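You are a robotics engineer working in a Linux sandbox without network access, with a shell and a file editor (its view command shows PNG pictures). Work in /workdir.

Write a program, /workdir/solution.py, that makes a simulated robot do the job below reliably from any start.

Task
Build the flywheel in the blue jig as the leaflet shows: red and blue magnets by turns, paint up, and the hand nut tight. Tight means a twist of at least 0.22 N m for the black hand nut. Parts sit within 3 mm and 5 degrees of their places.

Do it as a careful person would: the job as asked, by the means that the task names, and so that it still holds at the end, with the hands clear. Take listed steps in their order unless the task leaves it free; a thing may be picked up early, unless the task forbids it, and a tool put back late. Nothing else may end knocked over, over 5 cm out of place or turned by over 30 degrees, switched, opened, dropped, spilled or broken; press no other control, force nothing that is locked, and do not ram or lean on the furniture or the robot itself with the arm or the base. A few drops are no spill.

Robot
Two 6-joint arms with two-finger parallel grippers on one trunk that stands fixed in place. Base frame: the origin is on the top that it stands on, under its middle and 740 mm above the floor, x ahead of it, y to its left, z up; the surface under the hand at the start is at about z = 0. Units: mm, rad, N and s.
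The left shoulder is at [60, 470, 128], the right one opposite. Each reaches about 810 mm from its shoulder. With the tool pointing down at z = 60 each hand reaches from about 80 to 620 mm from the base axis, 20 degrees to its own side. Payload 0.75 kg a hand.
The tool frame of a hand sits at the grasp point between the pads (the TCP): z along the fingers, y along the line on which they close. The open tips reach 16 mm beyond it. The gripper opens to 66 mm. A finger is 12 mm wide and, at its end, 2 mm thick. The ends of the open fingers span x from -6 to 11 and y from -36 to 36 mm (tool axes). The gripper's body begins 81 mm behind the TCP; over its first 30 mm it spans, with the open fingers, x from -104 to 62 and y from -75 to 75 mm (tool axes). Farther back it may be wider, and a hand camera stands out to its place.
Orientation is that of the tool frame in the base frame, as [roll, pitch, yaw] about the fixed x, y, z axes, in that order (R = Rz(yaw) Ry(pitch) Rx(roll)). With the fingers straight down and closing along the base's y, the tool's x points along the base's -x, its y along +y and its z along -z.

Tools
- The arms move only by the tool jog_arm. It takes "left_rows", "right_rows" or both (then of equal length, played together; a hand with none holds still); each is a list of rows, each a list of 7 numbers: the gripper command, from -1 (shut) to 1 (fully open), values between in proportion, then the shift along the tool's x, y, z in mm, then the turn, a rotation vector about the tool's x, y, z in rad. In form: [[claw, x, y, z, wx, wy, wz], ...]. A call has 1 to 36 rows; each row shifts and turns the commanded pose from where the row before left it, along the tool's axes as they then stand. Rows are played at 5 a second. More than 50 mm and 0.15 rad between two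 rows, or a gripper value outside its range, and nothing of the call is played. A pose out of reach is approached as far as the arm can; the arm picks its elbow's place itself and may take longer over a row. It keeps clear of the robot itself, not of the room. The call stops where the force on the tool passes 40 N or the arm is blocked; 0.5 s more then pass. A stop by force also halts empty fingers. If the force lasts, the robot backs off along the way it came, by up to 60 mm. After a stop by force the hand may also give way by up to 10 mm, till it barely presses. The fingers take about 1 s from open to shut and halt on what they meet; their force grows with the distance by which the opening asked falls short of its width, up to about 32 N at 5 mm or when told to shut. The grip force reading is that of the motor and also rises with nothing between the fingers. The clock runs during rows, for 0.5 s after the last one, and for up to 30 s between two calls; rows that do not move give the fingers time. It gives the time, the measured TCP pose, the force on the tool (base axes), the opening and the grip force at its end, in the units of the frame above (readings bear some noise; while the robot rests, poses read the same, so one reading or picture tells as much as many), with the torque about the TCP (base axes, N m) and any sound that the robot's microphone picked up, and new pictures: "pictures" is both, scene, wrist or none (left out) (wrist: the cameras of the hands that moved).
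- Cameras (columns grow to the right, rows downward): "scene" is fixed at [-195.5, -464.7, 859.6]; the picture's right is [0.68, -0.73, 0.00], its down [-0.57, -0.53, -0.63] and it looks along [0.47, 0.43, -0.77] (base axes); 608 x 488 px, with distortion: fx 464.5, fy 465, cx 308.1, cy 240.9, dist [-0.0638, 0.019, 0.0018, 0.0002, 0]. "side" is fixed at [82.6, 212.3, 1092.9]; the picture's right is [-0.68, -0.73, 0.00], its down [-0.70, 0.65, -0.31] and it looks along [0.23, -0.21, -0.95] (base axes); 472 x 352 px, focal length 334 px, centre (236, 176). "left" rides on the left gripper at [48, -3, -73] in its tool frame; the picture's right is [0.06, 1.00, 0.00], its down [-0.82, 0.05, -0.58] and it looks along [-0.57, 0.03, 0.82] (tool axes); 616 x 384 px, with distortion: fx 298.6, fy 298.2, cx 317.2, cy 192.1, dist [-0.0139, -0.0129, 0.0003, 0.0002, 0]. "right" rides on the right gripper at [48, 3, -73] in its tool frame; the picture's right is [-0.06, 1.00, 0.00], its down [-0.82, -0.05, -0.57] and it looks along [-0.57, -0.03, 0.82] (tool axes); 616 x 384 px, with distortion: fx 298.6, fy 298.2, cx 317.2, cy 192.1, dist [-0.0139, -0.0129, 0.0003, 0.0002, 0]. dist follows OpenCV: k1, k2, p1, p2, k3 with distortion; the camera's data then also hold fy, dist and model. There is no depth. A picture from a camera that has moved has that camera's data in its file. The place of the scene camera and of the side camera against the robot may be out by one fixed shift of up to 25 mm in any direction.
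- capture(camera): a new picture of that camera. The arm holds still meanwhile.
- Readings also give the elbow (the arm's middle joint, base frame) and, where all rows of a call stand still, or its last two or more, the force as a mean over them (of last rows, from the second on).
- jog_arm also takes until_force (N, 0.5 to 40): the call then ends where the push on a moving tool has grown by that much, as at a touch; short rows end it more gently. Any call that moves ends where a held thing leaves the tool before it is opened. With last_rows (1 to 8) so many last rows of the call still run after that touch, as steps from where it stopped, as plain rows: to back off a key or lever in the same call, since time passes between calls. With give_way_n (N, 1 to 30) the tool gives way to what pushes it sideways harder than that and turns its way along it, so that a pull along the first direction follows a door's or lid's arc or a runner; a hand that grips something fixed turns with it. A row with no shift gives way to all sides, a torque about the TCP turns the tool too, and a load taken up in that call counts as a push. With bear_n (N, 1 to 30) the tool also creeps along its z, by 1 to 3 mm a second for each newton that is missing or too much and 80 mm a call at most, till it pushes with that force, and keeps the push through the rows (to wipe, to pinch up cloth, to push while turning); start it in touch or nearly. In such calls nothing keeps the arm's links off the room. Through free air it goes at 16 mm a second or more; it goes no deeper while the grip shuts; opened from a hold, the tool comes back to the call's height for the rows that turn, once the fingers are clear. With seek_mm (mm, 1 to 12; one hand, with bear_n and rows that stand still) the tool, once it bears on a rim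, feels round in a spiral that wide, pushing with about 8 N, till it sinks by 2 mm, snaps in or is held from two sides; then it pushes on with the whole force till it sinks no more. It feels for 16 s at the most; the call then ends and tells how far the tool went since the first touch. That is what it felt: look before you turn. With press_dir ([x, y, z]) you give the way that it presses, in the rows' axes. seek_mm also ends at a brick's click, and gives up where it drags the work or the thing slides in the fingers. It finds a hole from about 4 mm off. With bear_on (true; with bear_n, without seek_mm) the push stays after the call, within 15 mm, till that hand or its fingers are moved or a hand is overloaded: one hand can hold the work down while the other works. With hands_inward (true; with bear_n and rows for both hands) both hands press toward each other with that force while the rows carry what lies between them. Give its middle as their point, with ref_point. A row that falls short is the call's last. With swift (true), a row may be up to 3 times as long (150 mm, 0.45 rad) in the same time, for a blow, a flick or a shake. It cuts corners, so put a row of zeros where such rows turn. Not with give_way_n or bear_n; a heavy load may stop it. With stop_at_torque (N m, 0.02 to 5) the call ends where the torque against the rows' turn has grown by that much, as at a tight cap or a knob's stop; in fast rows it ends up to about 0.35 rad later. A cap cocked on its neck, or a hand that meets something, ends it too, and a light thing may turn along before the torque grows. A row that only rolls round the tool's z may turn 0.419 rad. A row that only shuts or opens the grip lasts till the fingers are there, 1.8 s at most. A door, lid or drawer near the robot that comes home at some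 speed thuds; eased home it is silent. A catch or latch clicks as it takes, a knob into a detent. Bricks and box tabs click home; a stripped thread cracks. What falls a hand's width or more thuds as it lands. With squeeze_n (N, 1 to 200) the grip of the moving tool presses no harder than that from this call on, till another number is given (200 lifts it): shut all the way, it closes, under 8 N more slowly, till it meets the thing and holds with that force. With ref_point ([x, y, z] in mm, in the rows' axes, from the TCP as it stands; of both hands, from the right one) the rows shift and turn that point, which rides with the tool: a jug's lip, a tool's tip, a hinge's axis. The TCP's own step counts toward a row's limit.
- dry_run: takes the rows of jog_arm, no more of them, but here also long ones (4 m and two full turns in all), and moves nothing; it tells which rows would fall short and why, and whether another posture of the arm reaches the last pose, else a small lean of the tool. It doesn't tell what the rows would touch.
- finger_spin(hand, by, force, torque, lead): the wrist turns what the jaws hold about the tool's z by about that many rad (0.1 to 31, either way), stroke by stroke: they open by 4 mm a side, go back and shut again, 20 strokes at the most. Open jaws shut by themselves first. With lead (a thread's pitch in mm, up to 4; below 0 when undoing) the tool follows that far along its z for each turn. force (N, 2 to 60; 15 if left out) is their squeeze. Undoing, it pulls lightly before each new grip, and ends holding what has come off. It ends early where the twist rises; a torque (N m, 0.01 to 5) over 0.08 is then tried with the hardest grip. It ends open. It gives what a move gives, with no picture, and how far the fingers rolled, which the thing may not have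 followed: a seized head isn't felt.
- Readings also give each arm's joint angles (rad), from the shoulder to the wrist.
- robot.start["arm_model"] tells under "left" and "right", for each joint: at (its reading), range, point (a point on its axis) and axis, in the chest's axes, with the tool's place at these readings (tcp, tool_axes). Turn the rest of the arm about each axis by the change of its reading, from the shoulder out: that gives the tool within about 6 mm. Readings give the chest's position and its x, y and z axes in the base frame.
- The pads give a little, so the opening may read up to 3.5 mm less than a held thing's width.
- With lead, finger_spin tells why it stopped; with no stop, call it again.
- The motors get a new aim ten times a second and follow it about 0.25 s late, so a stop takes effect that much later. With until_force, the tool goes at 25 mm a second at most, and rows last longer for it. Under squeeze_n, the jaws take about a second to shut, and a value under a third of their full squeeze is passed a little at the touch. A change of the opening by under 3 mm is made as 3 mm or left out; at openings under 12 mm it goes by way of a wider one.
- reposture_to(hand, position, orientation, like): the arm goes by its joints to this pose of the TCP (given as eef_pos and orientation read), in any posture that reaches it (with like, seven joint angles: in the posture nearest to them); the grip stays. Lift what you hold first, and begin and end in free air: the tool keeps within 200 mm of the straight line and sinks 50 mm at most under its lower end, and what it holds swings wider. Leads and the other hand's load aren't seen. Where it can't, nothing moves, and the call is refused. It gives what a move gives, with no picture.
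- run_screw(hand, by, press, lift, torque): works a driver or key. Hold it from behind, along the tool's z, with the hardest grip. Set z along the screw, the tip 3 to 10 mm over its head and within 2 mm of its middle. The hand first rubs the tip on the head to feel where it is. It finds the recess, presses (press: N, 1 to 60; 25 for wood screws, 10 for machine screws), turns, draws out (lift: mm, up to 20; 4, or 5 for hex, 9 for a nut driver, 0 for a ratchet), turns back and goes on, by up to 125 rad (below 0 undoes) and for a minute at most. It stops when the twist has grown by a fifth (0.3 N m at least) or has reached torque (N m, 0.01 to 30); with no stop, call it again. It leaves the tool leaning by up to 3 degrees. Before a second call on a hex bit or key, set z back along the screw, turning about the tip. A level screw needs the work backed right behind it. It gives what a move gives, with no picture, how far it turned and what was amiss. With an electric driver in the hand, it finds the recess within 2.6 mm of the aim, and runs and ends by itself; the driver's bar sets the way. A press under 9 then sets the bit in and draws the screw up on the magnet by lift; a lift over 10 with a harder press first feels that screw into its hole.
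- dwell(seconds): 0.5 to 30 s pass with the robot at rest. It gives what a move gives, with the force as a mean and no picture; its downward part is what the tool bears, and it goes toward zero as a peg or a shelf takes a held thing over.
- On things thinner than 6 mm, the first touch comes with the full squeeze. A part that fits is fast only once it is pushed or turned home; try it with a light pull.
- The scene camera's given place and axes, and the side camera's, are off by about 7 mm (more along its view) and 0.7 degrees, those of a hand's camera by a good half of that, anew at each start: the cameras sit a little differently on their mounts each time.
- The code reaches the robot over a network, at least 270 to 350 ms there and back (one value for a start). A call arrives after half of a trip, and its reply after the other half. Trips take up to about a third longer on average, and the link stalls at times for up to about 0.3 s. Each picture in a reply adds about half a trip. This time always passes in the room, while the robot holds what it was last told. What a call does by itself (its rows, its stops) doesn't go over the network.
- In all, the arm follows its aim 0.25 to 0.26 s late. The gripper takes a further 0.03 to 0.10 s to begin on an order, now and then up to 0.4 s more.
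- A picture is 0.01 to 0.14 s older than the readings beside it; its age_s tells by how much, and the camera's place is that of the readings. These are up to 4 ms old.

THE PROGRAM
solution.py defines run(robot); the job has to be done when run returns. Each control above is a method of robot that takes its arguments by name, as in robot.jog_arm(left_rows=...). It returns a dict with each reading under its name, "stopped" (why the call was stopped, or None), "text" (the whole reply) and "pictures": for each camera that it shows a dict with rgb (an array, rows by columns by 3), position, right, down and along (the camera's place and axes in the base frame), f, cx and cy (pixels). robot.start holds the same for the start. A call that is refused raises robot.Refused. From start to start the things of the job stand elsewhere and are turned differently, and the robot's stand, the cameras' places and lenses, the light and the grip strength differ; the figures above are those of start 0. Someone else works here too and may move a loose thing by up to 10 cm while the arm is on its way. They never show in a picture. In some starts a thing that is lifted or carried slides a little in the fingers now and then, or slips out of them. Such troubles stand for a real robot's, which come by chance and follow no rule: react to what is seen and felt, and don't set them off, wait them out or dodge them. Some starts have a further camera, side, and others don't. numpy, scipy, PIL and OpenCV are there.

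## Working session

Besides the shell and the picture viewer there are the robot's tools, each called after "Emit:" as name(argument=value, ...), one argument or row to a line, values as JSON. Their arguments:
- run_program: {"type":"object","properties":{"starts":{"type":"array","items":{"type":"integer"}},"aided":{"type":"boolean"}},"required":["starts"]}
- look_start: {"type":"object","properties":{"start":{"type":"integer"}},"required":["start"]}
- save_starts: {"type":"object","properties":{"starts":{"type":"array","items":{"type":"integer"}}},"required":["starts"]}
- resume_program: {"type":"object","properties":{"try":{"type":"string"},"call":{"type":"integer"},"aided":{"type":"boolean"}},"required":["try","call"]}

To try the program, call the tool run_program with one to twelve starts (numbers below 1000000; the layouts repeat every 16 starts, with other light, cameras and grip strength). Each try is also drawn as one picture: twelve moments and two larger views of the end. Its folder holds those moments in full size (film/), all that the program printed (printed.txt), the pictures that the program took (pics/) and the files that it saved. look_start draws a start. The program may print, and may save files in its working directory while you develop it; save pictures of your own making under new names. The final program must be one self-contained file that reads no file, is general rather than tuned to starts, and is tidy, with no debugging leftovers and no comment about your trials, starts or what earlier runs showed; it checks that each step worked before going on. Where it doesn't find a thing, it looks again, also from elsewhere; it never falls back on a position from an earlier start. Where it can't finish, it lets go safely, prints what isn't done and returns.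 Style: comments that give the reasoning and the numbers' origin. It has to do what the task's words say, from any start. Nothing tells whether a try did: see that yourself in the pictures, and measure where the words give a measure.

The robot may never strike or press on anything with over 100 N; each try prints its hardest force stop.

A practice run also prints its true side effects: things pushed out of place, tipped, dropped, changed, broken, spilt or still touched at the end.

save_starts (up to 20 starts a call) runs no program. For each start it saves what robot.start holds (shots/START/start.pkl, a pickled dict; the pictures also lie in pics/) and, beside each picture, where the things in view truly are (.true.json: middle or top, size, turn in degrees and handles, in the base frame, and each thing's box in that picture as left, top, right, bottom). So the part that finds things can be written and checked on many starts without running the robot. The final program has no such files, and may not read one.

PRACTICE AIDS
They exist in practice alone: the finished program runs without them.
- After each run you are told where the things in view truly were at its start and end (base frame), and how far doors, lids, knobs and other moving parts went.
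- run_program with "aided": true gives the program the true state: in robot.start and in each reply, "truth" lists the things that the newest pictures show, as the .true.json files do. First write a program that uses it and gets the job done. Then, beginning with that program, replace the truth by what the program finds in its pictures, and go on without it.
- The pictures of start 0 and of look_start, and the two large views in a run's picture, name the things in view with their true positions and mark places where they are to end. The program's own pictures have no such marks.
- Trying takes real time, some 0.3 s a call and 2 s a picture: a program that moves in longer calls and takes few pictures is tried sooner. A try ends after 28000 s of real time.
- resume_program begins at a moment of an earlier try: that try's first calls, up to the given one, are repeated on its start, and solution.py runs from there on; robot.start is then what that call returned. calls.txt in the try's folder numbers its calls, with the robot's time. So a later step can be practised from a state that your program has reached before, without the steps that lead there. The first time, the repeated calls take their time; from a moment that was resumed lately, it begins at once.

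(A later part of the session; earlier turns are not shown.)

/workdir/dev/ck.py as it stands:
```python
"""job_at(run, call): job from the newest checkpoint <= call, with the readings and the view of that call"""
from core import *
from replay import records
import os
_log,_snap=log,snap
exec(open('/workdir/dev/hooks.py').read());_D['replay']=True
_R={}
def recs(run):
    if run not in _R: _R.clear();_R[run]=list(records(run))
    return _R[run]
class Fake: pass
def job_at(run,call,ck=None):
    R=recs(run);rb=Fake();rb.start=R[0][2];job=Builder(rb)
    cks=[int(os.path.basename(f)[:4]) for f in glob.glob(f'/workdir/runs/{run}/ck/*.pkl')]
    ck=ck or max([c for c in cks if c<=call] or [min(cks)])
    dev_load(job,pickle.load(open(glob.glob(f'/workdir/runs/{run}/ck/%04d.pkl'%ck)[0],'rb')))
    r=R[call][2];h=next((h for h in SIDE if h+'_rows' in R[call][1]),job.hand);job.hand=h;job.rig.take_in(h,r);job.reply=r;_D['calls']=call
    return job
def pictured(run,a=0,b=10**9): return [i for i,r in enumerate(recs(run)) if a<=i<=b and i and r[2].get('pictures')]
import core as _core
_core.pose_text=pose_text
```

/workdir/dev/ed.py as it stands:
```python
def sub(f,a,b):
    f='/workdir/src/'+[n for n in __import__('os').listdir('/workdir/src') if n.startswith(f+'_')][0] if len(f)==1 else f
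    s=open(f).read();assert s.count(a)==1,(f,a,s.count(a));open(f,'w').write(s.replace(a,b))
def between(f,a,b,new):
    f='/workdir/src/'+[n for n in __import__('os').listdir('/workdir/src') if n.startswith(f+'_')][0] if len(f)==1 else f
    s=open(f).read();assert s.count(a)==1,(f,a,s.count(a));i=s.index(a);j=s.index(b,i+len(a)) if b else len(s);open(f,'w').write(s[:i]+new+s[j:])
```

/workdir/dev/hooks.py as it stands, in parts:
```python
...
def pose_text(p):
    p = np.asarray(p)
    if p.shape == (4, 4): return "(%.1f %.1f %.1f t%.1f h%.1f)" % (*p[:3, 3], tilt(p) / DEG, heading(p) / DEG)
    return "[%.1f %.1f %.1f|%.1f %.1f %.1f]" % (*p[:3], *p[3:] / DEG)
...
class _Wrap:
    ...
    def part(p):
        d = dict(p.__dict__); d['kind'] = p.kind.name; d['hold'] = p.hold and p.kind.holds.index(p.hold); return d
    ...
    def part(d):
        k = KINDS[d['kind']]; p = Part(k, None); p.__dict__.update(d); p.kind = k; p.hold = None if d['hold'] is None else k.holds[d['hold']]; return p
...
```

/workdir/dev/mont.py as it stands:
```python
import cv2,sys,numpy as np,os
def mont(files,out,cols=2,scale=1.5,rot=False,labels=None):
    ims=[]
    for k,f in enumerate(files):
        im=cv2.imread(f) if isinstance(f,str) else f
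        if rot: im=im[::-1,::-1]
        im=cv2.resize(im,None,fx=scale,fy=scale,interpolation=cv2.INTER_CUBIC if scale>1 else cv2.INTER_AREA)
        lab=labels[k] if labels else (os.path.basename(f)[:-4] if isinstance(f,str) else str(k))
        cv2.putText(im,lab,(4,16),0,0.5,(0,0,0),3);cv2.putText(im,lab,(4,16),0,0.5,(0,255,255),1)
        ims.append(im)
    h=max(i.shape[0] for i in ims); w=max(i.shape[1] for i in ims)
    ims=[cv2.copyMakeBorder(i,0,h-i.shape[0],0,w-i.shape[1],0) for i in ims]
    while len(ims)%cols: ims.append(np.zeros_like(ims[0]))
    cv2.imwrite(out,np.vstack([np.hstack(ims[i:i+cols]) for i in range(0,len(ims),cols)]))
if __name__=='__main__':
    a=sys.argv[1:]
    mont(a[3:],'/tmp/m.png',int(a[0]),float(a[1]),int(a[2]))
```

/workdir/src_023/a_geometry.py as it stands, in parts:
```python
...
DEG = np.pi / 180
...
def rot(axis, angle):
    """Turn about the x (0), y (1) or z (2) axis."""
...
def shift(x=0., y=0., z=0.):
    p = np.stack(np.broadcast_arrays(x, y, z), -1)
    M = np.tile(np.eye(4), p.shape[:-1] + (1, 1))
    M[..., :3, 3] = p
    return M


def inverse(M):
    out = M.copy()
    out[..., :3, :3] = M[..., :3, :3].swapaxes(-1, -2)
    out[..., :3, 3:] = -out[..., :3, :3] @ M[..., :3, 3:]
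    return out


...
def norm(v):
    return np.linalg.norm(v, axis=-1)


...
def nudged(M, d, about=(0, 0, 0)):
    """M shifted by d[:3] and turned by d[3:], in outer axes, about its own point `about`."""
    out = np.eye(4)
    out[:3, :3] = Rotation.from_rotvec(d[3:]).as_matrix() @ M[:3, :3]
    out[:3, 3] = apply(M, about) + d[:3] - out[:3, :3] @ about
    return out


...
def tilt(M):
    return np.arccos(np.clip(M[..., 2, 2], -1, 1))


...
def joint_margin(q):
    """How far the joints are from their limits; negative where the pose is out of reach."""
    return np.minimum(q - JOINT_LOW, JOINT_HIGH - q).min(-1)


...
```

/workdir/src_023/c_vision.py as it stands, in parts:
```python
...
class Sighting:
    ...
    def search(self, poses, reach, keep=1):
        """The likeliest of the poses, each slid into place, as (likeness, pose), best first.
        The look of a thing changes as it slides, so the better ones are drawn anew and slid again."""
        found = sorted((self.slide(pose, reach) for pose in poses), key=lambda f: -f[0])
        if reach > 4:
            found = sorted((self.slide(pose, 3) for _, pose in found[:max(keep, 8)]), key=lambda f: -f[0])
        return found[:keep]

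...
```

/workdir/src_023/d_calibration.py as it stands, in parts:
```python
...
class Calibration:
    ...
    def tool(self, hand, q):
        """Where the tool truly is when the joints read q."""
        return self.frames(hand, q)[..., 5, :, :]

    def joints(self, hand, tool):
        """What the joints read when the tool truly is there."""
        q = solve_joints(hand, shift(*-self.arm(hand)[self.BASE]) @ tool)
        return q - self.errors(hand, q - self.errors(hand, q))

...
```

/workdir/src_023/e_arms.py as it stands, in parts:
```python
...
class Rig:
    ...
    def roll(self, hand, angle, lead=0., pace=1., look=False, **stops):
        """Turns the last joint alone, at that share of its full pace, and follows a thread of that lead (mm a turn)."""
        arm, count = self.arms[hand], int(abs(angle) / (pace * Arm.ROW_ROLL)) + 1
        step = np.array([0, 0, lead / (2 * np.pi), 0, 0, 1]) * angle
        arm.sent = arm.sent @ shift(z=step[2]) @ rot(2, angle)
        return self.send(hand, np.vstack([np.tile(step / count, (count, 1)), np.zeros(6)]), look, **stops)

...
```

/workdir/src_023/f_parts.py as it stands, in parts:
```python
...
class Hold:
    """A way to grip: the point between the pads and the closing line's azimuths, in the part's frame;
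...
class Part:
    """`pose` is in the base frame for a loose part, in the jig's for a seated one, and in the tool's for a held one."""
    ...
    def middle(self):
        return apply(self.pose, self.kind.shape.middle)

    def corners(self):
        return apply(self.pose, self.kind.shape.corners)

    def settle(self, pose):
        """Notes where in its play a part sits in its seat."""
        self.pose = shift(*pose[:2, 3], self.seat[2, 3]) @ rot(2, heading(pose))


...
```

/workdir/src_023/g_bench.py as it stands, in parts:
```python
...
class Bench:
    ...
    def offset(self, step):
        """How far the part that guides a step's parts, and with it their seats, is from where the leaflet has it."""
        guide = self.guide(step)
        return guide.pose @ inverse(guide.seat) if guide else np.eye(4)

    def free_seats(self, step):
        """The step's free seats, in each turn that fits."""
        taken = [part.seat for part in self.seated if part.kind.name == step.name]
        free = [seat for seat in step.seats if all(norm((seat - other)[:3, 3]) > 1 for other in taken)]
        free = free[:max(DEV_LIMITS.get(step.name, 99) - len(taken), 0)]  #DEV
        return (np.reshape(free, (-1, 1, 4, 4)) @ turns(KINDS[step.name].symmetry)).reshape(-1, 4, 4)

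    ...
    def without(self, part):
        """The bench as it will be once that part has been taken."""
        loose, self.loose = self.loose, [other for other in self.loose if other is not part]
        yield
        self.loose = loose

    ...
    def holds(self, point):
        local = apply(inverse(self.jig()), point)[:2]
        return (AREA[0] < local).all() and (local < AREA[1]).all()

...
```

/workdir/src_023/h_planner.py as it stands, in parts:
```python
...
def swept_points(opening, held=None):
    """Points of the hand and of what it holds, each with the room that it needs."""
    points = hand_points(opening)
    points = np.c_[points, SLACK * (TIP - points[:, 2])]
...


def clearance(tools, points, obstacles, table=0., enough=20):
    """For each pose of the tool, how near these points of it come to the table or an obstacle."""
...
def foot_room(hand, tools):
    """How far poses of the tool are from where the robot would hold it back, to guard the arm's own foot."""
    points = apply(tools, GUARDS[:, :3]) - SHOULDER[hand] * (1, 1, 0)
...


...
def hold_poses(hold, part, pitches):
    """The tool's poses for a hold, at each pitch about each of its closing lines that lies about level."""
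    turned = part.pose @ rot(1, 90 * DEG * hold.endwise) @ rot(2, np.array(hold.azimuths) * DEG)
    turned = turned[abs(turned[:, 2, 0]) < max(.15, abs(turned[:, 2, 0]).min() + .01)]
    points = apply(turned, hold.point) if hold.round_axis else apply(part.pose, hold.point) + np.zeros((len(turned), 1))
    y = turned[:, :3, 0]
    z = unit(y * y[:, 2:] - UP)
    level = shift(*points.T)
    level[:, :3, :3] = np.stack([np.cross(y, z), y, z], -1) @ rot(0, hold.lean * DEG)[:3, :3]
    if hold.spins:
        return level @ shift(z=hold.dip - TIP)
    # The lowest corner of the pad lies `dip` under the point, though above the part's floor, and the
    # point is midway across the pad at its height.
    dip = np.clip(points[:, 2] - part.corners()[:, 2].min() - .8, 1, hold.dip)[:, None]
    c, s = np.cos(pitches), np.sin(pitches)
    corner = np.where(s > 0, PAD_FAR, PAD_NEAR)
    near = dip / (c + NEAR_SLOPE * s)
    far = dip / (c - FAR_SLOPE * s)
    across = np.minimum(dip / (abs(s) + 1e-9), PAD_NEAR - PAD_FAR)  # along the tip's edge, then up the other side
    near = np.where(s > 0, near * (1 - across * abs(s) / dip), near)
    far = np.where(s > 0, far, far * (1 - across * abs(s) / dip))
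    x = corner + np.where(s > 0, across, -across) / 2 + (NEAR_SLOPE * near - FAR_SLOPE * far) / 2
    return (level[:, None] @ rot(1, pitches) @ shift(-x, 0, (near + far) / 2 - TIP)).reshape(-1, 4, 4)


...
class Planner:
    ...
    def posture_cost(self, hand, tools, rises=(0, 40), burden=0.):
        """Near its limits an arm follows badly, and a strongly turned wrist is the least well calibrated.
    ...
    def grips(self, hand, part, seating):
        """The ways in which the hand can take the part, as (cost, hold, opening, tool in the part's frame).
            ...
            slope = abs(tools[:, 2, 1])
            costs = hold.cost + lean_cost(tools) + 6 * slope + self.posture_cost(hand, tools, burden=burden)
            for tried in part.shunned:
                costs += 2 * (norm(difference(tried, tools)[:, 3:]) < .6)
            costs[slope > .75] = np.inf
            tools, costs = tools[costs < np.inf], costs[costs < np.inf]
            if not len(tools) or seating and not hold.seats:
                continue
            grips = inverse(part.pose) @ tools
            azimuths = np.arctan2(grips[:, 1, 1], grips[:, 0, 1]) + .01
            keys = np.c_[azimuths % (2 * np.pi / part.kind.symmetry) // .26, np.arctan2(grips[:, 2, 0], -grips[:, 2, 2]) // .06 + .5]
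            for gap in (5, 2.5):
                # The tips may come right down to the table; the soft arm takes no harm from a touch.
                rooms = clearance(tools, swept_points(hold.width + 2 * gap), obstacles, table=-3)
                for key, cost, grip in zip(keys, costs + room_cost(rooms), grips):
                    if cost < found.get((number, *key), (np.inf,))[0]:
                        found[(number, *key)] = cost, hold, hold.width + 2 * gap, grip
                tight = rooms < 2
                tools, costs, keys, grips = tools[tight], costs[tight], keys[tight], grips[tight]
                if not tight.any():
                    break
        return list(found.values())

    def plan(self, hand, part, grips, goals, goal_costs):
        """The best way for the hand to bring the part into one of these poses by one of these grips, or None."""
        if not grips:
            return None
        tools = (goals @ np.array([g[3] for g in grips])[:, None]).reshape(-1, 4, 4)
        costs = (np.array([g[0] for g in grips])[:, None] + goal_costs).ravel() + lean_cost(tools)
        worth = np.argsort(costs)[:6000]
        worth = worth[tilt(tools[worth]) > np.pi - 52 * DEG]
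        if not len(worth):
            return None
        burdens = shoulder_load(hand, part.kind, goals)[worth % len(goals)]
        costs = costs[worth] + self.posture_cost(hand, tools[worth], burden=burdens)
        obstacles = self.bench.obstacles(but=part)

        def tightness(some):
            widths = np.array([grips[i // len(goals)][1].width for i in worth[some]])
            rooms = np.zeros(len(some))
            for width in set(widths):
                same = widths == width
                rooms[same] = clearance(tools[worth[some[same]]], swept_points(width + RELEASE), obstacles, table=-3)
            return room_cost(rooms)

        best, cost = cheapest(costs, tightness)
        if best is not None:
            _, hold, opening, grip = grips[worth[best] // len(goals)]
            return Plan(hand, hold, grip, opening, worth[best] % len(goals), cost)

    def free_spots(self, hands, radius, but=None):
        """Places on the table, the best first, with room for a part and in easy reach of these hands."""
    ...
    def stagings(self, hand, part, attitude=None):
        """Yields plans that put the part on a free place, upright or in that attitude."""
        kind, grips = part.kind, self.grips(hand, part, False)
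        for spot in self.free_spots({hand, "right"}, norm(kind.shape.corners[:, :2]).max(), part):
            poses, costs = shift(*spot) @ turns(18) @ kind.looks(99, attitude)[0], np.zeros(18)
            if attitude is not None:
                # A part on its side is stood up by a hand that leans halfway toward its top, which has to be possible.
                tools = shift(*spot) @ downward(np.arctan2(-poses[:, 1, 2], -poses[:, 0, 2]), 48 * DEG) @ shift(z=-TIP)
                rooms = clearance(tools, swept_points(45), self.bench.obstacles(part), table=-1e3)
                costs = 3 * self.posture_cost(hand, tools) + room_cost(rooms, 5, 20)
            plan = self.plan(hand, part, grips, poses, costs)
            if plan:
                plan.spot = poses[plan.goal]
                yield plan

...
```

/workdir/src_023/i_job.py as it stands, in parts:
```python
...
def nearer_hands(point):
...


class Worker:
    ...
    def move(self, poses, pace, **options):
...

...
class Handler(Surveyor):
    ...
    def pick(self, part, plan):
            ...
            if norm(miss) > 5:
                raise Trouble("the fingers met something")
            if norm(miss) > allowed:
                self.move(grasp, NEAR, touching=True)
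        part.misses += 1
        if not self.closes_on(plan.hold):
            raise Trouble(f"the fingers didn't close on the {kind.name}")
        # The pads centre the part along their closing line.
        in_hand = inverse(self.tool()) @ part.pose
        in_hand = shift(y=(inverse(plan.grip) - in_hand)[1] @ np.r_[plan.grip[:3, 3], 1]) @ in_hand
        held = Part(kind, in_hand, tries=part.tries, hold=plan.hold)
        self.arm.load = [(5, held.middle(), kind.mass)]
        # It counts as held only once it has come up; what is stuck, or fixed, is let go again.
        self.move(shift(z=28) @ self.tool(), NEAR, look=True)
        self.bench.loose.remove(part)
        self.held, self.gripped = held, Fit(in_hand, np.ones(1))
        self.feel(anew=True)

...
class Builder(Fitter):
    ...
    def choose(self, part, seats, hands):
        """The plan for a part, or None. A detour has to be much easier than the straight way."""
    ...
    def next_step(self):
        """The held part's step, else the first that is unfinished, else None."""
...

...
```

```bash
cd /workdir/runs && awk '$1>=285 && $1<=345' 023_start135/out.txt | grep -vE "move|overlap" | cut -c1-170 | head -70; cat ../dev/sn.py; ls 023_start135/snaps | sed -n 1,3p
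```

```text
286 949    fit blue magnet 0.08 = 0.27 0.30, 1.00 (93.6 -119.6 -1.6 t1.2 h-159.9) [-13.7 -6.9 6.3|-30.5 83.4 -0.0]
286 949    fit blue magnet 0.66 = 0.73 0.90, 1.00 (118.9 -108.6 3.6 t89.8 h-159.8) [-0.6 -0.4 0.6|-0.1 0.1 0.2]
286 949    fit blue magnet 0.31 = 0.55 0.57, 1.00 (119.3 -108.3 3.7 t90.1 h22.3) [-0.1 -0.3 -1.7|167.5 63.0 0.2]
286 949    fit blue magnet 0.08 = 0.26 0.32, 1.00 (104.8 -112.1 24.4 t179.5 h-9.3) [-2.4 0.5 8.2|119.4 35.4 123.3]
286 949    fit blue magnet 0.66 = 0.73 0.90, 1.00 (118.9 -108.6 3.6 t89.8 h-159.8) [-0.6 -0.4 0.6|-0.1 0.1 0.2]
286 949    fit blue magnet 0.66 = 0.73 0.90, 1.00 (118.5 -108.9 4.0 t89.4 h-159.6) [-1.0 -0.6 1.1|-0.5 0.5 0.1]
286 949    fit blue magnet 0.66 = 0.73 0.90, 1.00 (118.5 -108.9 4.0 t89.4 h-159.6) [-1.0 -0.6 1.1|-0.5 0.5 0.1]
287 954    fit blue magnet 0.64 = 0.68 0.95, 1.00 (120.4 -108.6 3.6 t89.7 h-159.6) [0.9 -0.4 0.7|-0.2 0.3 0.3]
287 954    fit blue magnet 0.64 = 0.68 0.95, 1.00 (120.4 -108.6 3.6 t89.7 h-159.6) [0.9 -0.4 0.7|-0.2 0.3 0.3]
287 954    fit blue magnet 0.63 = 0.66 0.95, 1.00 (120.4 -108.8 3.7 t89.7 h-159.5) [1.0 -0.5 0.8|-0.3 0.3 0.3]
287 954    fit blue magnet 0.63 = 0.66 0.95, 1.00 (120.4 -108.8 3.7 t89.7 h-159.5) [1.0 -0.5 0.8|-0.3 0.3 0.3]
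287 954    marks [0.59 0.55 0.51 0.51]
287 954    plan cost 9.8 lean 38 opening 42.7 goal (107.6 -68.8 0.0 t0.0 h120.0)
288 961    fit blue magnet 0.59 = 0.76 0.78, 1.00 (119.5 -108.5 3.8 t90.6 h-159.9) [-1.0 0.2 -0.0|0.4 -0.8 -0.2]
289 963    at [ 1.2  -1.57 -1.37]
290 964    at [ 0.86 -1.21 -0.96]
291 966 ~       truth blue magnet [106.0, -112.0, 4.0] yaw 87.0 tilt 90
291 966    grip 31.1 of 32.7
292 968 ~       truth blue magnet [106.0, -113.0, 32.0] yaw 45.0 tilt 90
292 968 ~     searched 0.76 41 vs 0.76 41 [0.3 -0.0 0.0|-0.1 2.3 0.4]
292 968    feel 0.76 1.00 [0.3 -0.0 0.0|-0.2 1.9 0.3] *
292 968    deliver None
293 972 ~       truth blue magnet [105.0, -112.0, 19.0] yaw -171.0 tilt 88
293 972    feel 0.74 1.00 [-0.0 0.0 0.1|-0.1 -0.1 -0.0] 
294 974 ~       truth blue magnet [105.0, -114.0, 4.0] yaw -169.0 tilt 88
294 974    put down [-0.7 1.1 1.2|0.1 0.2 0.0]
295 975 ~       truth blue magnet [105.0, -114.0, 4.0] yaw -159.0 tilt 90
296 977 PART blue magnet 2.00 (118.3 -109.6 3.0 t90.0 h-160.0) ('right', 9.8)
298 987    fit blue magnet 0.11 = 0.30 0.36, 1.00 (92.8 -121.3 -1.3 t1.0 h-159.4) [-13.4 -7.3 6.5|-31.1 83.4 0.2]
298 987    fit blue magnet 0.66 = 0.74 0.89, 1.00 (118.1 -109.8 3.6 t89.8 h-159.8) [-0.2 -0.3 0.7|-0.1 0.2 0.2]
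298 987    fit blue magnet 0.32 = 0.57 0.56, 1.00 (118.7 -109.7 3.6 t90.3 h20.9) [0.4 -0.1 -1.8|168.4 61.6 0.4]
298 987    fit blue magnet 0.10 = 0.27 0.38, 1.00 (103.0 -116.1 23.9 t179.4 h-157.1) [-2.9 -2.6 7.7|116.1 22.1 116.7]
298 987    fit blue magnet 0.66 = 0.74 0.89, 1.00 (118.1 -109.8 3.6 t89.8 h-159.8) [-0.2 -0.3 0.7|-0.1 0.2 0.2]
298 987    fit blue magnet 0.66 = 0.74 0.89, 1.00 (117.7 -110.1 4.0 t89.3 h-159.6) [-0.6 -0.5 1.2|-0.5 0.6 0.2]
298 987    fit blue magnet 0.66 = 0.74 0.89, 1.00 (117.7 -110.1 4.0 t89.3 h-159.6) [-0.6 -0.5 1.2|-0.5 0.6 0.2]
299 992    fit blue magnet 0.63 = 0.67 0.95, 1.00 (119.4 -110.2 3.5 t89.7 h-159.6) [1.1 -0.7 0.6|-0.2 0.2 0.3]
299 992    fit blue magnet 0.63 = 0.67 0.95, 1.00 (119.4 -110.2 3.5 t89.7 h-159.6) [1.1 -0.7 0.6|-0.2 0.2 0.3]
299 992    fit blue magnet 0.63 = 0.67 0.95, 1.00 (119.4 -110.4 3.6 t89.7 h-159.5) [1.1 -0.8 0.7|-0.3 0.2 0.3]
299 992    fit blue magnet 0.63 = 0.67 0.95, 1.00 (119.4 -110.4 3.6 t89.7 h-159.5) [1.1 -0.8 0.7|-0.3 0.2 0.3]
299 992    marks [0.58 0.55 0.52 0.51]
299 992    plan cost 9.8 lean 38 opening 42.7 goal (107.6 -68.8 0.0 t0.0 h120.0)
300 999    fit blue magnet 0.60 = 0.75 0.79, 1.00 (118.8 -109.5 3.9 t90.6 h-160.0) [-0.6 0.8 0.2|0.5 -0.8 -0.3]
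301 1001    at [ 0.42 -1.7  -0.9 ]
302 1002    at [ 0.42 -1.53 -0.84]
303 1004 ~       truth blue magnet [105.0, -113.0, 4.0] yaw -82.0 tilt 90
303 1004    grip 31.1 of 32.7
304 1006 ~       truth blue magnet [105.0, -114.0, 31.0] yaw -51.0 tilt 90
304 1006 ~     searched 0.74 38 vs 0.73 38 [0.0 -0.0 -0.1|-0.2 2.5 -0.1]
304 1006    feel 0.73 1.00 [0.0 -0.0 -0.1|-0.2 1.8 -0.1] *
304 1006    deliver None
305 1009 ~       truth blue magnet [104.0, -113.0, 19.0] yaw -172.0 tilt 87
305 1009    feel 0.72 1.00 [0.0 0.0 0.0|-0.1 0.1 0.0] 
306 1011 ~       truth blue magnet [104.0, -113.0, 4.0] yaw -174.0 tilt 88
306 1011    put down [-0.5 2.0 1.1|0.5 0.0 -0.0]
307 1013 ~       truth blue magnet [104.0, -113.0, 4.0] yaw -159.0 tilt 90
308 1015 PART blue magnet 2.00 (118.5 -108.7 3.0 t90.0 h-160.0) ('right', 9.8)
310 1025    fit blue magnet 0.10 = 0.29 0.35, 1.00 (93.2 -120.4 -1.4 t0.8 h-159.3) [-13.2 -7.2 6.4|-31.1 83.6 0.4]
310 1025    fit blue magnet 0.64 = 0.72 0.88, 1.00 (118.3 -109.1 3.7 t89.9 h-159.8) [-0.2 -0.4 0.8|-0.0 0.1 0.2]
310 1025    fit blue magnet 0.31 = 0.56 0.56, 1.00 (119.0 -108.8 3.6 t90.3 h21.1) [0.5 -0.2 -1.8|168.3 62.0 0.5]
310 1025    fit blue magnet 0.10 = 0.27 0.37, 1.00 (103.3 -115.3 24.0 t179.1 h-160.1) [-2.7 -2.6 7.8|116.0 22.4 116.6]
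310 1025    fit blue magnet 0.64 = 0.72 0.88, 1.00 (118.3 -109.1 3.7 t89.9 h-159.8) [-0.2 -0.4 0.8|-0.0 0.1 0.2]
310 1025    fit blue magnet 0.64 = 0.72 0.89, 1.00 (118.0 -109.2 4.1 t89.5 h-159.8) [-0.5 -0.6 1.2|-0.1 0.5 0.3]
310 1025    fit blue magnet 0.64 = 0.72 0.89, 1.00 (118.0 -109.2 4.1 t89.5 h-159.8) [-0.5 -0.6 1.2|-0.1 0.5 0.3]
311 1030    fit blue magnet 0.64 = 0.67 0.96, 1.00 (119.3 -109.5 3.9 t89.7 h-159.6) [0.8 -0.8 1.0|-0.2 0.3 0.3]
311 1030    fit blue magnet 0.64 = 0.67 0.96, 1.00 (119.3 -109.5 3.9 t89.7 h-159.6) [0.8 -0.8 1.0|-0.2 0.3 0.3]
311 1030    fit blue magnet 0.64 = 0.67 0.96, 1.00 (119.3 -109.5 4.0 t89.6 h-159.5) [0.8 -0.9 1.0|-0.2 0.3 0.3]
311 1030    fit blue magnet 0.64 = 0.67 0.96, 1.00 (119.3 -109.5 3.9 t89.6 h-159.5) [0.8 -0.9 1.0|-0.3 0.4 0.3]
311 1030    marks [0.58 0.55 0.52 0.52]
311 1030    plan cost 9.8 lean 38 opening 42.7 goal (107.6 -68.8 0.0 t0.0 h120.0)
312 1037    fit blue magnet 0.59 = 0.75 0.79, 1.00 (118.4 -108.8 4.0 t90.6 h-159.9) [-0.9 0.7 -0.1|0.4 -0.8 -0.1]
"""sn.py RUN pattern [cols] [size]: montage of snaps"""
import sys,glob,cv2,os,re
from mont import mont
fs=[f for r in sorted(glob.glob(f'/workdir/runs/{sys.argv[1]}')) for f in sorted(glob.glob(r+'/snaps/*.jpg')) if re.search(sys.argv[2],os.path.basename(f))]
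cols=int(sys.argv[3]) if len(sys.argv)>3 else 4;size=int(sys.argv[4]) if len(sys.argv)>4 else 400
ims=[cv2.imread(f) for f in fs][:36]
mont([cv2.resize(i,None,fx=size/max(i.shape[:2]),fy=size/max(i.shape[:2]),interpolation=cv2.INTER_AREA) for i in ims],'/tmp/m.png',cols,1,labels=[f.split('start')[-1].split('/')[0]+':'+os.path.basename(f)[:-4] for f in fs]);print(len(fs))
0033_fit_cup_t0.jpg
0033_fit_cup_t3.jpg
0033_fit_cup_t4.jpg
```

```bash
cd /workdir/dev && export OMP_NUM_THREADS=1 && grep -n "lean\b\|\.tips\|plan.grip" ../src/*.py | grep -v "#DEV" | cut -c1-170; cat > t2.py <<'E'
from ck import *
run='023_start130';job=job_at(run,295);b=job.bench;step=job.next_step();pl=job.planner
p=[p for p in b.loose if p.kind.name=='blue magnet'][0];print(pose_text(p.pose))
pitches=np.arange(-40,41,10)*DEG
for hold in p.kind.holds:
    tools=hold_poses(hold,p,pitches);q=pl.calibration.joints('right',tools)
    print(hold.width,hold.lean);print('  foot',foot_room('right',tools).round(0));print('  marg',joint_margin(q).round(2))
E
python3 t2.py
```

```text
../src/a_geometry.py:96:def spread(across, along, lean, turn):
../src/a_geometry.py:97:    """Standard deviations of a pose: across and along z (mm), lean and turn about z (degrees)."""
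../src/a_geometry.py:98:    return np.array([across, across, along, lean * DEG, lean * DEG, turn * DEG], float)
../src/b_shapes.py:233:def leaflet_shape(lean, half=210., height=310.):
../src/b_shapes.py:236:    board = rot(1, lean)
../src/b_shapes.py:245:    wedge = [(0, 0, -1, 0), (0, 0, 1, height * np.cos(lean)), (1, 0, 0, 190), (0, 1, 0, half), (0, -1, 0, half),
../src/b_shapes.py:246:             (-np.cos(lean), 0, np.sin(lean), 0)]
../src/d_calibration.py:73:        the height and the lean are known."""
../src/f_parts.py:21:    lean: float = 0.  # of the closing line, in degrees
../src/f_parts.py:33:        return np.arange(-12, 13, 3) if self.round_axis else np.unique([0, self.lean / 2, self.lean])
../src/f_parts.py:108:                + [Hold((0, 0, 20), 6.6, 4, seats=False, cost=3, lean=lean) for lean in (-20, -14, 14, 20)],
../src/f_parts.py:120:         + [Hold((0, 0, 8), 24.5, 4, (90, 270), seats=False, cost=3, lean=lean) for lean in (-14, 14)],
../src/h_planner.py:5:SLACK = .055  # the hand may lean 3 degrees more than meant, so what is far from the tips needs more room
../src/h_planner.py:76:    level[:, :3, :3] = np.stack([np.cross(y, z), y, z], -1) @ rot(0, hold.lean * DEG)[:3, :3]
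../src/i_job.py:182:    def refit(self, view, part, poses, reach, lean=1, turn=6):
../src/i_job.py:189:        fit = sighting.best(shift(z=[-3, 0, 3] if kind.large else [0]) @ pose, 4, spread(2, 1 + kind.large, lean, turn))
../src/i_job.py:207:            yield self.refit(view, part, kind.leaning(fit.pose), 8, lean=5), .8
../src/i_job.py:278:                                      for a, b, z in grid(swings, held.hold.tips, slides)], 4, loose)
../src/i_job.py:309:        kind, grasp = part.kind, part.pose @ plan.grip
../src/i_job.py:317:        grasp = part.pose @ plan.grip
../src/i_job.py:331:        in_hand = shift(y=(inverse(plan.grip) - in_hand)[1] @ np.r_[plan.grip[:3, 3], 1]) @ in_hand
../src/i_job.py:681:        if part.misses > 2 or not self.examine(part, part.pose @ plan.grip if plan else None):
(191.7 -474.7 0.2 t0.6 h-135.0)
6.2 0.0
  foot [ -7. -10. -13. -16. -22. -34. -46. -57. -68. -62. -51. -39. -27. -16.  -9.  -6.  -4.  -2.]
  marg [0.12 0.19 0.28 0.4  0.32 0.26 0.2  0.16 0.14 0.14 0.17 0.21 0.27 0.34 0.42 0.5  0.57 0.64]
32.7 0.0
  foot [-11. -13. -16. -19. -29. -40. -51. -63. -72. -67. -57. -46. -34. -23. -13. -10.  -7.  -6.]
  marg [0.17 0.24 0.35 0.37 0.3  0.24 0.19 0.16 0.16 0.16 0.17 0.2  0.25 0.32 0.39 0.46 0.54 0.61]
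24 0.0
  foot [ 21.  19.  15.  11.   7.   3. -10. -24. -42. -36. -17.  -3.  10.  15.  18.  21.  24.  25.]
  marg [0.46 0.48 0.49 0.5  0.5  0.5  0.5  0.48 0.46 0.46 0.49 0.5  0.5  0.5  0.5  0.49 0.48 0.46]
6.6 -20
  foot [ -2.  -5.  -7. -11. -14. -17. -23. -34. -46. -84. -73. -60. -46. -33. -19.  -8.  -6.  -4.]
  marg [ 0.52  0.6   0.59  0.53  0.47  0.41  0.36  0.32  0.29 -0.01  0.01  0.06  0.14  0.22  0.32  0.41  0.5   0.58]
6.6 -14
  foot [ -4.  -7.  -9. -13. -16. -19. -30. -41. -53. -79. -67. -54. -41. -29. -16.  -8.  -5.  -4.]
  marg [0.41 0.49 0.56 0.49 0.42 0.36 0.31 0.27 0.25 0.04 0.05 0.1  0.17 0.25 0.34 0.43 0.52 0.6 ]
6.6 14
  foot [ -9. -12. -15. -22. -35. -48. -61. -73. -84. -47. -35. -24. -13. -10.  -6.  -3.  -1.  -0.]
  marg [ 0.02 -0.01 -0.05 -0.04  0.11  0.16  0.09  0.05  0.04  0.25  0.28  0.32  0.38  0.44  0.5   0.57  0.63  0.7 ]
6.6 20
  foot [ -9. -12. -15. -26. -40. -53. -67. -79. -90. -39. -28. -17. -11.  -8.  -5.  -2.   0.   1.]
  marg [ 0.15  0.15  0.13  0.09  0.01  0.03  0.05  0.   -0.    0.3   0.33  0.37  0.42  0.48  0.54  0.61  0.67  0.72]
```

```bash
cd /workdir/dev && export OMP_NUM_THREADS=1 && cat >> t2.py <<'E'
print('twist')
hold=p.kind.holds[0]
for tw in (-35,-25,-18,18,25,35):
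    q=Part(p.kind,nudged(p.pose,np.r_[0,0,0,0,0,tw*DEG],p.kind.shape.middle))
    tools=hold_poses(hold,q,pitches);print(tw,foot_room('right',tools).round(0));print('   ',pl.posture_cost('right',tools).round(1))
E
python3 t2.py | sed -n '/twist/,$p'; sed -n 60,104p ../src/a_*.py
```

```text
twist
-35 [-30. -31. -32. -33. -34. -37. -39. -41. -42. -41. -40. -38. -35. -32. -31. -29. -28. -27.]
    [inf inf inf inf inf inf inf inf inf inf inf inf inf inf inf inf inf inf]
-25 [-24. -26. -28. -30. -32. -38. -44. -48. -52. -50. -46. -41. -35. -29. -26. -24. -22. -21.]
    [inf inf inf inf inf inf inf inf inf inf inf inf inf inf inf inf inf inf]
-18 [-20. -22. -24. -27. -30. -38. -46. -52. -59. -55. -49. -41. -34. -26. -22. -19. -18. -16.]
    [inf inf inf inf inf inf inf inf inf inf inf inf inf inf inf inf inf inf]
18 [  7.   3.   1.  -3. -11. -25. -39. -53. -67. -59. -45. -31. -17.  -4.   4.   8.  10.  12.]
    [inf 7.3 inf inf inf inf inf inf inf inf inf inf inf inf 4.6 3.2 2.7 2.2]
25 [ 12.   9.   6.   2.  -7. -20. -35. -49. -67. -61. -41. -27. -13.   0.   9.  13.  15.  17.]
    [inf inf inf inf inf inf inf inf inf inf inf inf inf inf 3.  1.9 1.4 1.1]
35 [ 19.  16.  13.   9.   0. -14. -29. -50. -73. -66. -44. -23.  -6.   7.  17.  21.  23.  25.]
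    [inf inf inf inf inf inf inf inf inf inf inf inf inf 4.4 1.3 0.6 0.4 0.2]

def norm(v):
    return np.linalg.norm(v, axis=-1)


def unit(v):
    return v / (norm(v)[..., None] + 1e-12)


def nudged(M, d, about=(0, 0, 0)):
    """M shifted by d[:3] and turned by d[3:], in outer axes, about its own point `about`."""
    out = np.eye(4)
    out[:3, :3] = Rotation.from_rotvec(d[3:]).as_matrix() @ M[:3, :3]
    out[:3, 3] = apply(M, about) + d[:3] - out[:3, :3] @ about
    return out


def difference(A, B, about=(0, 0, 0)):
    """The nudge that takes A to B."""
    turn = Rotation.from_matrix(B[..., :3, :3] @ A[..., :3, :3].swapaxes(-1, -2))
    return np.concatenate([apply(B, about) - apply(A, about), turn.as_rotvec()], -1)


def tilt(M):
    return np.arccos(np.clip(M[..., 2, 2], -1, 1))


def heading(M):
    """Turn about the vertical of a pose that is roughly upright."""
    return np.arctan2(M[..., 1, 0] - M[..., 0, 1], M[..., 0, 0] + M[..., 1, 1])


def wrapped(angle, period=2 * np.pi):
    return (angle + period / 2) % period - period / 2


def spread(across, along, lean, turn):
    """Standard deviations of a pose: across and along z (mm), lean and turn about z (degrees)."""
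    return np.array([across, across, along, lean * DEG, lean * DEG, turn * DEG], float)


def grid(*axes):
    return np.stack(np.meshgrid(*axes, indexing="ij"), -1).reshape(-1, len(axes))
```

```bash
cd /workdir/dev && export OMP_NUM_THREADS=1 && python3 - <<'E'
from ed import *
sub('f','''    lean: float = 0.  # of the closing line, in degrees
''','''    lean: float = 0.  # of the closing line, in degrees
    twist: float = 0.  # by how many degrees the closing fingers turn the part on the table
''')
sub('f','''                + [Hold((0, 0, 20), 6.6, 4, seats=False, cost=3, lean=lean) for lean in (-20, -14, 14, 20)],
''','''                + [Hold((0, 0, 19), 6.2, 5, seats=False, cost=3, twist=twist) for twist in (-30, 30)],
''')
sub('f','''    def settle(self, pose):''','''    def gripped(self, hold):
        """The pose into which the closing fingers bring it."""
        return nudged(self.pose, np.r_[0, 0, 0, 0, 0, hold.twist * DEG], hold.point)

    def settle(self, pose):''')
sub('h','''    turned = part.pose @ rot(1, 90 * DEG * hold.endwise)''','''    turned = part.gripped(hold) @ rot(1, 90 * DEG * hold.endwise)''')
sub('h','''            grips = inverse(part.pose) @ tools
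''','''            grips = inverse(part.gripped(hold)) @ tools
''')
sub('h','''            for gap in (5, 2.5):
                # The tips may come right down to the table; the soft arm takes no harm from a touch.
                rooms = clearance(tools, swept_points(hold.width + 2 * gap), obstacles, table=-3)
''','''            for opening in hold.width + abs(hold.twist) / 4 + np.array([10, 5]):
                # The tips may come right down to the table; the soft arm takes no harm from a touch.
                rooms = clearance(tools, swept_points(opening), obstacles, table=-3)
''')
sub('h','''cost, hold, hold.width + 2 * gap, grip''','''cost, hold, opening, grip''')
sub('h','''        worth = worth[tilt(tools[worth]) > np.pi - 52 * DEG]
''','''        # A part may come to sit in the fingers some degrees off the plan, so the plan leaves a margin.
        worth = worth[tilt(tools[worth]) > np.pi - (58 if part.hold else 50) * DEG]
''')
sub('h','''        kind, grips = part.kind, self.grips(hand, part, False)
        for spot in self.free_spots({hand, "right"}, norm(kind.shape.corners[:, :2]).max(), part):
''','''        kind, grips = part.kind, self.grips(hand, part, False)
        spots = self.free_spots({hand, "right"}, norm(kind.shape.corners[:, :2]).max(), part)
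        # A part that keeps coming back gets another place each time, so that the same trouble doesn't recur.
        for spot in np.roll(spots, -max(part.tries - 3, 0), 0):
''')
sub('i','''        kind, grasp = part.kind, part.pose @ plan.grip
''','''        kind, grasp = part.kind, part.gripped(plan.hold) @ plan.grip
''')
sub('i','''        grasp = part.pose @ plan.grip
        self.move([shift(z=rise - 4)''','''        grasp = part.gripped(plan.hold) @ plan.grip
        self.move([shift(z=rise - 4)''')
sub('i','''        in_hand = inverse(self.tool()) @ part.pose
''','''        in_hand = inverse(self.tool()) @ part.gripped(plan.hold)
''')
E
cat > t3.py <<'E'
from ck import *
for run,call in (('023_start130',295),('023_start130',357),('023_start135',296)):
  job=job_at(run,call);b=job.bench;step=job.next_step()
  for p in b.loose:
    if p.kind.name==step.name:
      for dx in (0,-4,-8):
        q=Part(p.kind,shift(dx)@p.pose,tries=p.tries)
        with b.without(p):
          b.loose.append(q);seats=b.offset(step)@b.free_seats(step)
          plan=job.choose(q,seats,nearer_hands(q.middle()));b.loose.remove(q)
          print(pose_text(q.pose),plan and (plan.hand,'%.1f'%plan.cost,plan.hold.width,plan.hold.twist,plan.opening,plan.spot is not None and pose_text(plan.spot),'%.0f'%(180-tilt(q.gripped(plan.hold)@plan.grip)/DEG)))
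          if plan:
            for a in (-4,4):
              held=Part(p.kind,rot(1,a*DEG)@inverse(plan.grip),hold=plan.hold);job.held=held;p2=job.choose(held,seats,[plan.hand]);job.held=None;print('    held',a,p2 and '%.1f'%p2.cost)
E
python3 t3.py
```

```text
(191.7 -474.7 0.2 t0.6 h-135.0) ('right', '6.4', 6.2, 30, np.float64(23.7), '(165.3 -184.2 0.0 t0.0 h-20.0)', '10')
    held -4 0.5
    held 4 0.2
(187.7 -474.7 0.2 t0.6 h-135.0) ('right', '7.5', 6.2, 30, np.float64(23.7), '(165.3 -184.2 0.0 t0.0 h-20.0)', '20')
    held -4 1.1
    held 4 0.6
(183.7 -474.7 0.2 t0.6 h-135.0) ('right', '8.5', 6.2, 30, np.float64(23.7), '(165.3 -184.2 0.0 t0.0 h-20.0)', '20')
    held -4 1.1
    held 4 0.6
(191.9 -474.4 0.3 t0.4 h-135.1) ('right', '6.4', 6.2, 30, np.float64(23.7), '(165.3 -184.2 0.0 t0.0 h-20.0)', '10')
    held -4 0.4
    held 4 0.2
(187.9 -474.4 0.3 t0.4 h-135.1) ('right', '7.5', 6.2, 30, np.float64(23.7), '(165.3 -184.2 0.0 t0.0 h-20.0)', '20')
    held -4 1.1
    held 4 0.5
(183.9 -474.4 0.3 t0.4 h-135.1) ('right', '8.5', 6.2, 30, np.float64(23.7), '(165.3 -184.2 0.0 t0.0 h-20.0)', '20')
    held -4 1.1
    held 4 0.5
(381.4 -170.7 -0.0 t0.0 h86.4) ('right', '0.9', 6.2, 0.0, np.float64(16.2), False, '10')
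    held -4 1.0
    held 4 0.4
(377.4 -170.7 -0.0 t0.0 h86.4) ('right', '0.9', 6.2, 0.0, np.float64(16.2), False, '10')
    held -4 1.0
    held 4 0.4
(373.4 -170.7 -0.0 t0.0 h86.4) ('right', '0.9', 6.2, 0.0, np.float64(16.2), False, '10')
    held -4 1.0
    held 4 0.4
(118.3 -109.6 3.0 t90.0 h-160.0) ('right', '9.8', 32.7, 0.0, np.float64(42.7), '(108.8 -68.8 0.0 t0.0 h60.0)', '50')
    held -4 7.1
    held 4 2.9
(114.3 -109.6 3.0 t90.0 h-160.0) ('right', '9.8', 32.7, 0.0, np.float64(42.7), '(108.8 -68.8 0.0 t0.0 h60.0)', '50')
    held -4 7.1
    held 4 2.9
(110.3 -109.6 3.0 t90.0 h-160.0) ('right', '9.8', 32.7, 0.0, np.float64(42.7), '(108.8 -68.8 0.0 t0.0 h60.0)', '50')
    held -4 7.1
    held 4 2.9
```

```bash
cd /workdir/runs && python3 -c "import numpy as np;print(np.roll([], -2, 0))"; awk '$1>=513' 023_start130/out.txt | grep -E "found|marks|PART|SEARCH|TROUBLE|grip|plan cost| at " | cut -c1-170 | head -90
```

```text
[]
513 1879 SEARCH blue magnet [ 314.16 -189.57    0.  ] 600
545 2027   found blue magnet 0.35 (250.7 -271.7 -0.0 t0.0 h-86.4)
547 2039    marks [0.11 0.07 0.03]
547 2039 PART blue magnet 1.11 (245.5 -247.1 19.5 t91.3 h91.1) ('right', 11.1)
549 2051    marks [0.04 0.06 0.05 0.06]
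549 2051 SEARCH blue magnet [ 245.69 -259.08   18.08] 120
557 2085   found blue magnet 0.29 (288.2 -246.8 14.0 t0.0 h-115.2)
559 2095    marks [0.14 0.14 0.1  0.07]
559 2095 PART blue magnet 1.14 (274.7 -224.2 61.5 t0.7 h-130.9) ('right', 0.3)
561 2112    marks [0.11 0.1  0.13 0.12]
561 2112    plan cost 0.3 lean 0 opening 16.2 goal 0
563 2120    at [ 0.58 -0.29 -0.48]
563 2120    at [ 0.58 -0.29 -0.48]
564 2121    grip 0.0 of 6.2
564 2121 TROUBLE the fingers didn't close on the blue magnet
565 2123 PART blue magnet 1.13 (278.9 -220.9 62.7 t0.5 h-127.8) ('right', 0.3)
567 2139    marks [0.11 0.11 0.09 0.  ]
567 2139    plan cost 0.4 lean 1 opening 16.2 goal 0
569 2146    at [ 0.36 -0.36 -1.18]
569 2146    at [ 0.36 -0.36 -1.18]
570 2148    grip 0.0 of 6.2
570 2148 TROUBLE the fingers didn't close on the blue magnet
571 2149 PART blue magnet 1.11 (290.6 -231.7 62.9 t2.0 h-127.4) ('right', 2.4)
573 2165    marks [0.13 0.11 0.13 0.09]
573 2165    plan cost 2.3 lean 1 opening 16.2 goal 0
575 2173    at [-0.61  0.64 -0.27]
575 2173    at [-0.61  0.64 -0.27]
576 2174    grip 0.0 of 6.2
576 2174 TROUBLE the fingers didn't close on the blue magnet
577 2176 PART blue magnet 1.13 (279.8 -225.1 59.4 t0.9 h-142.5) ('right', 2.3)
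577 2176 SEARCH blue magnet [ 280.75 -224.59   71.42] 120
586 2221   found blue magnet 0.29 (286.2 -245.9 14.0 t0.0 h-115.2)
588 2234    marks [0.08 0.08 0.05 0.05]
588 2234   found blue magnet 0.29 (357.5 -238.0 14.0 t0.0 h-72.0)
590 2246    marks [0.   0.   0.07 0.03]
590 2246   found blue magnet 0.29 (274.7 -143.2 30.0 t0.0 h129.6)
592 2260    marks [0.09 0.1  0.1  0.08]
592 2260 PART blue magnet 1.10 (283.6 -158.0 63.5 t0.9 h128.8) ('right', 0.2)
594 2272    marks [0.1  0.06 0.   0.1 ]
594 2272 TROUBLE the blue magnet can't be reached
595 2276 PART blue magnet 0.20 (279.8 -166.8 62.9 t179.1 h-78.5) None
597 2292    marks [0.08 0.07 0.08 0.06]
597 2292 SEARCH blue magnet [ 280.59 -167.43   50.92] 120
604 2327   found blue magnet 0.27 (316.3 -127.0 14.0 t0.0 h86.4)
606 2340    marks [0.01 0.01 0.   0.02]
606 2340   found blue magnet 0.26 (250.1 -244.0 17.0 t90.0 h86.4)
608 2351    marks [0.05 0.08 0.02 0.07]
608 2351   found blue magnet 0.25 (258.6 -197.2 19.4 t90.0 h0.0)
609 2354 SEARCH blue magnet [ 314.16 -189.57    0.  ] 600
641 2502   found blue magnet 0.29 (260.9 -270.7 14.0 t0.0 h-86.4)
643 2515    marks [0.06 0.05 0.08 0.  ]
643 2515   found blue magnet 0.28 (261.0 -174.9 62.0 t0.0 h129.6)
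645 2527    marks [0.   0.07 0.08 0.08]
645 2527   found blue magnet 0.27 (230.6 -129.9 14.0 t0.0 h-172.8)
647 2536    marks [0.08 0.07 0.06]
647 2536   found blue magnet 0.27 (284.0 -270.9 14.0 t0.0 h-100.8)
649 2546    marks [0.04 0.05]
649 2546   found blue magnet 0.24 (251.3 -111.7 17.0 t90.0 h-86.4)
651 2558    marks [0.07 0.05 0.05 0.07]
651 2558   found blue magnet 0.23 (388.2 -126.3 19.4 t90.0 h0.0)
653 2569    marks [0.03]
653 2569   found blue magnet 0.22 (257.1 -147.1 65.0 t90.0 h-115.2)
655 2579    marks [0.06]
663 2611 SEARCH blue magnet [ 314.16 -189.57    0.  ] 600
666 2620   found blue magnet 0.56 (193.1 -473.4 -0.0 t0.0 h-129.6)
668 2630    marks [0.42 0.42 0.45 0.38]
```

```bash
cd /workdir/runs && awk '$1>=135 && $1<=215' 023_start139/out.txt | grep -E "found|marks|PART|SEARCH|TROUBLE|grip|plan cost" | cut -c1-170 | head -60; for s in 129 141; do grep -E "TROUBLE|SEARCH" 023_start$s/out.txt; done; grep -E "^[0-9]+ [0-9]+ +(rivet|red|blue|cup|hub|cage|bar|nut|liner)" 023_start139/out.txt | head -40
```

```text
142 503 PART rivet 0.28 (207.8 -204.5 -0.0 t0.0 h0.0) ('right', 0.1)
143 508 SEARCH rivet [ 207.79 -204.52   11.  ] 120
148 529   found rivet 0.53 (271.2 -120.4 31.2 t62.0 h24.0)
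152 548   found rivet 0.30 (239.6 -134.7 15.2 t62.0 h96.0)
153 554   found rivet 0.26 (267.3 -98.9 32.3 t80.0 h96.0)
154 557   found rivet 0.22 (283.6 -162.0 14.0 t0.0 h0.0)
156 566   found rivet 0.26 (446.8 126.1 -0.0 t0.0 h0.0)
157 570 SEARCH rivet [323.42 -92.34   0.  ] 600
176 674   found rivet 0.30 (240.5 -98.4 15.2 t62.0 h-96.0)
177 681   found rivet 0.30 (401.2 -26.8 15.2 t62.0 h168.0)
178 686   found rivet 0.28 (242.7 -9.5 22.0 t180.0 h0.0)
179 690   found rivet 0.26 (254.5 -21.2 14.0 t0.0 h0.0)
180 693   found rivet 0.25 (150.2 103.1 2.3 t80.0 h24.0)
181 697   found rivet 0.23 (324.6 120.9 -0.0 t0.0 h0.0)
194 751   found rivet 0.56 (303.5 -461.5 5.0 t0.0 h0.0)
196 761    marks [0.   0.   0.11 0.2 ]
196 761 PART rivet 1.20 (303.8 -458.8 0.6 t0.2 h0.0) ('right', 1.2)
198 775    marks [0.2  0.18 0.17 0.15]
198 775    plan cost 1.2 lean 10 opening 21 goal 6
202 785    grip 9.4 of 11.0
211 809 PART cage 0.61 (187.7 259.4 -0.0 t0.0 h22.5) ('left', 1.0)
214 824    marks [0.4  0.34 0.32 0.32]
214 824    plan cost 1.0 lean 10 opening 12 goal 6
104 398 SEARCH rivet [ 351.04 -246.71   11.  ] 120
334 1057 TROUBLE the arm stopped: stopped in row 6 (right hand): the held thing left the tool; the commanded pose is now the measured one
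30 171 TROUBLE the cup has gone
32 177 SEARCH cup [408.21 138.37  16.  ] 120
424 1436    nut 0.30 [-0.8 0.4 6.2|-0.3 -0.1 18.6]
```

```bash
cd /workdir/runs && python3 - <<'E'
import glob,re,collections
T=collections.defaultdict(list);F=collections.defaultdict(list)
for f in sorted(glob.glob('02[23]_*/out.txt')):
    kind=None;m=None
    for l in open(f):
        a=re.search(r'(PART|found) ((?:red |blue )?\w+) ',l)
        if a:
            if m is not None: F[kind].append(m)
            kind=a.group(2);m=None
        a=re.search(r'^\d+ \d+    marks \[(.*)\]',l)
        if a: m=max(map(float,a.group(1).split()))
        a=re.search(r'grip ([\d.]+) of ([\d.]+)',l)
        if a and m is not None:
            (T if float(a.group(1))>.8 else F)[kind].append(m);m=None
for k in T: print(k,len(T[k]),sorted(T[k])[:14],'| other',sorted(F[k])[::-1][:30])
E
```

```text
rivet 112 [0.2, 0.2, 0.21, 0.21, 0.22, 0.23, 0.23, 0.24, 0.24, 0.24, 0.24, 0.25, 0.26, 0.26] | other [0.45, 0.44, 0.44, 0.43, 0.42, 0.39, 0.37, 0.37, 0.33, 0.33, 0.33, 0.31, 0.3, 0.3, 0.29, 0.29, 0.29, 0.28, 0.27, 0.26, 0.25, 0.25, 0.24, 0.24, 0.23, 0.23, 0.22, 0.22, 0.22, 0.22]
red magnet 54 [0.26, 0.35, 0.35, 0.38, 0.39, 0.39, 0.39, 0.4, 0.41, 0.41, 0.42, 0.42, 0.42, 0.42] | other [0.6, 0.58, 0.58, 0.58, 0.58, 0.57, 0.57, 0.53, 0.53, 0.52, 0.51, 0.51, 0.51, 0.51, 0.5, 0.49, 0.49, 0.34, 0.16, 0.12, 0.1]
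blue magnet 63 [0.31, 0.36, 0.37, 0.4, 0.4, 0.43, 0.44, 0.44, 0.45, 0.46, 0.47, 0.47, 0.47, 0.48] | other [0.63, 0.62, 0.62, 0.55, 0.54, 0.54, 0.48, 0.42, 0.41, 0.32, 0.14, 0.13, 0.13, 0.11, 0.11, 0.1, 0.1, 0.1, 0.09, 0.08, 0.08, 0.08, 0.08, 0.08, 0.08, 0.08, 0.08, 0.07, 0.07, 0.06]
cup 14 [0.34, 0.36, 0.39, 0.41, 0.43, 0.45, 0.46, 0.47, 0.47, 0.47, 0.48, 0.48, 0.48, 0.49] | other [0.45]
hub 10 [0.33, 0.33, 0.34, 0.41, 0.44, 0.48, 0.48, 0.48, 0.52, 0.53] | other []
nut 7 [0.24, 0.26, 0.28, 0.3, 0.38, 0.44, 0.46] | other []
liner 8 [0.33, 0.38, 0.39, 0.4, 0.44, 0.45, 0.46, 0.52] | other []
bar 2 [0.5, 0.55] | other []
cage 5 [0.35, 0.4, 0.4, 0.43, 0.45] | other []
```

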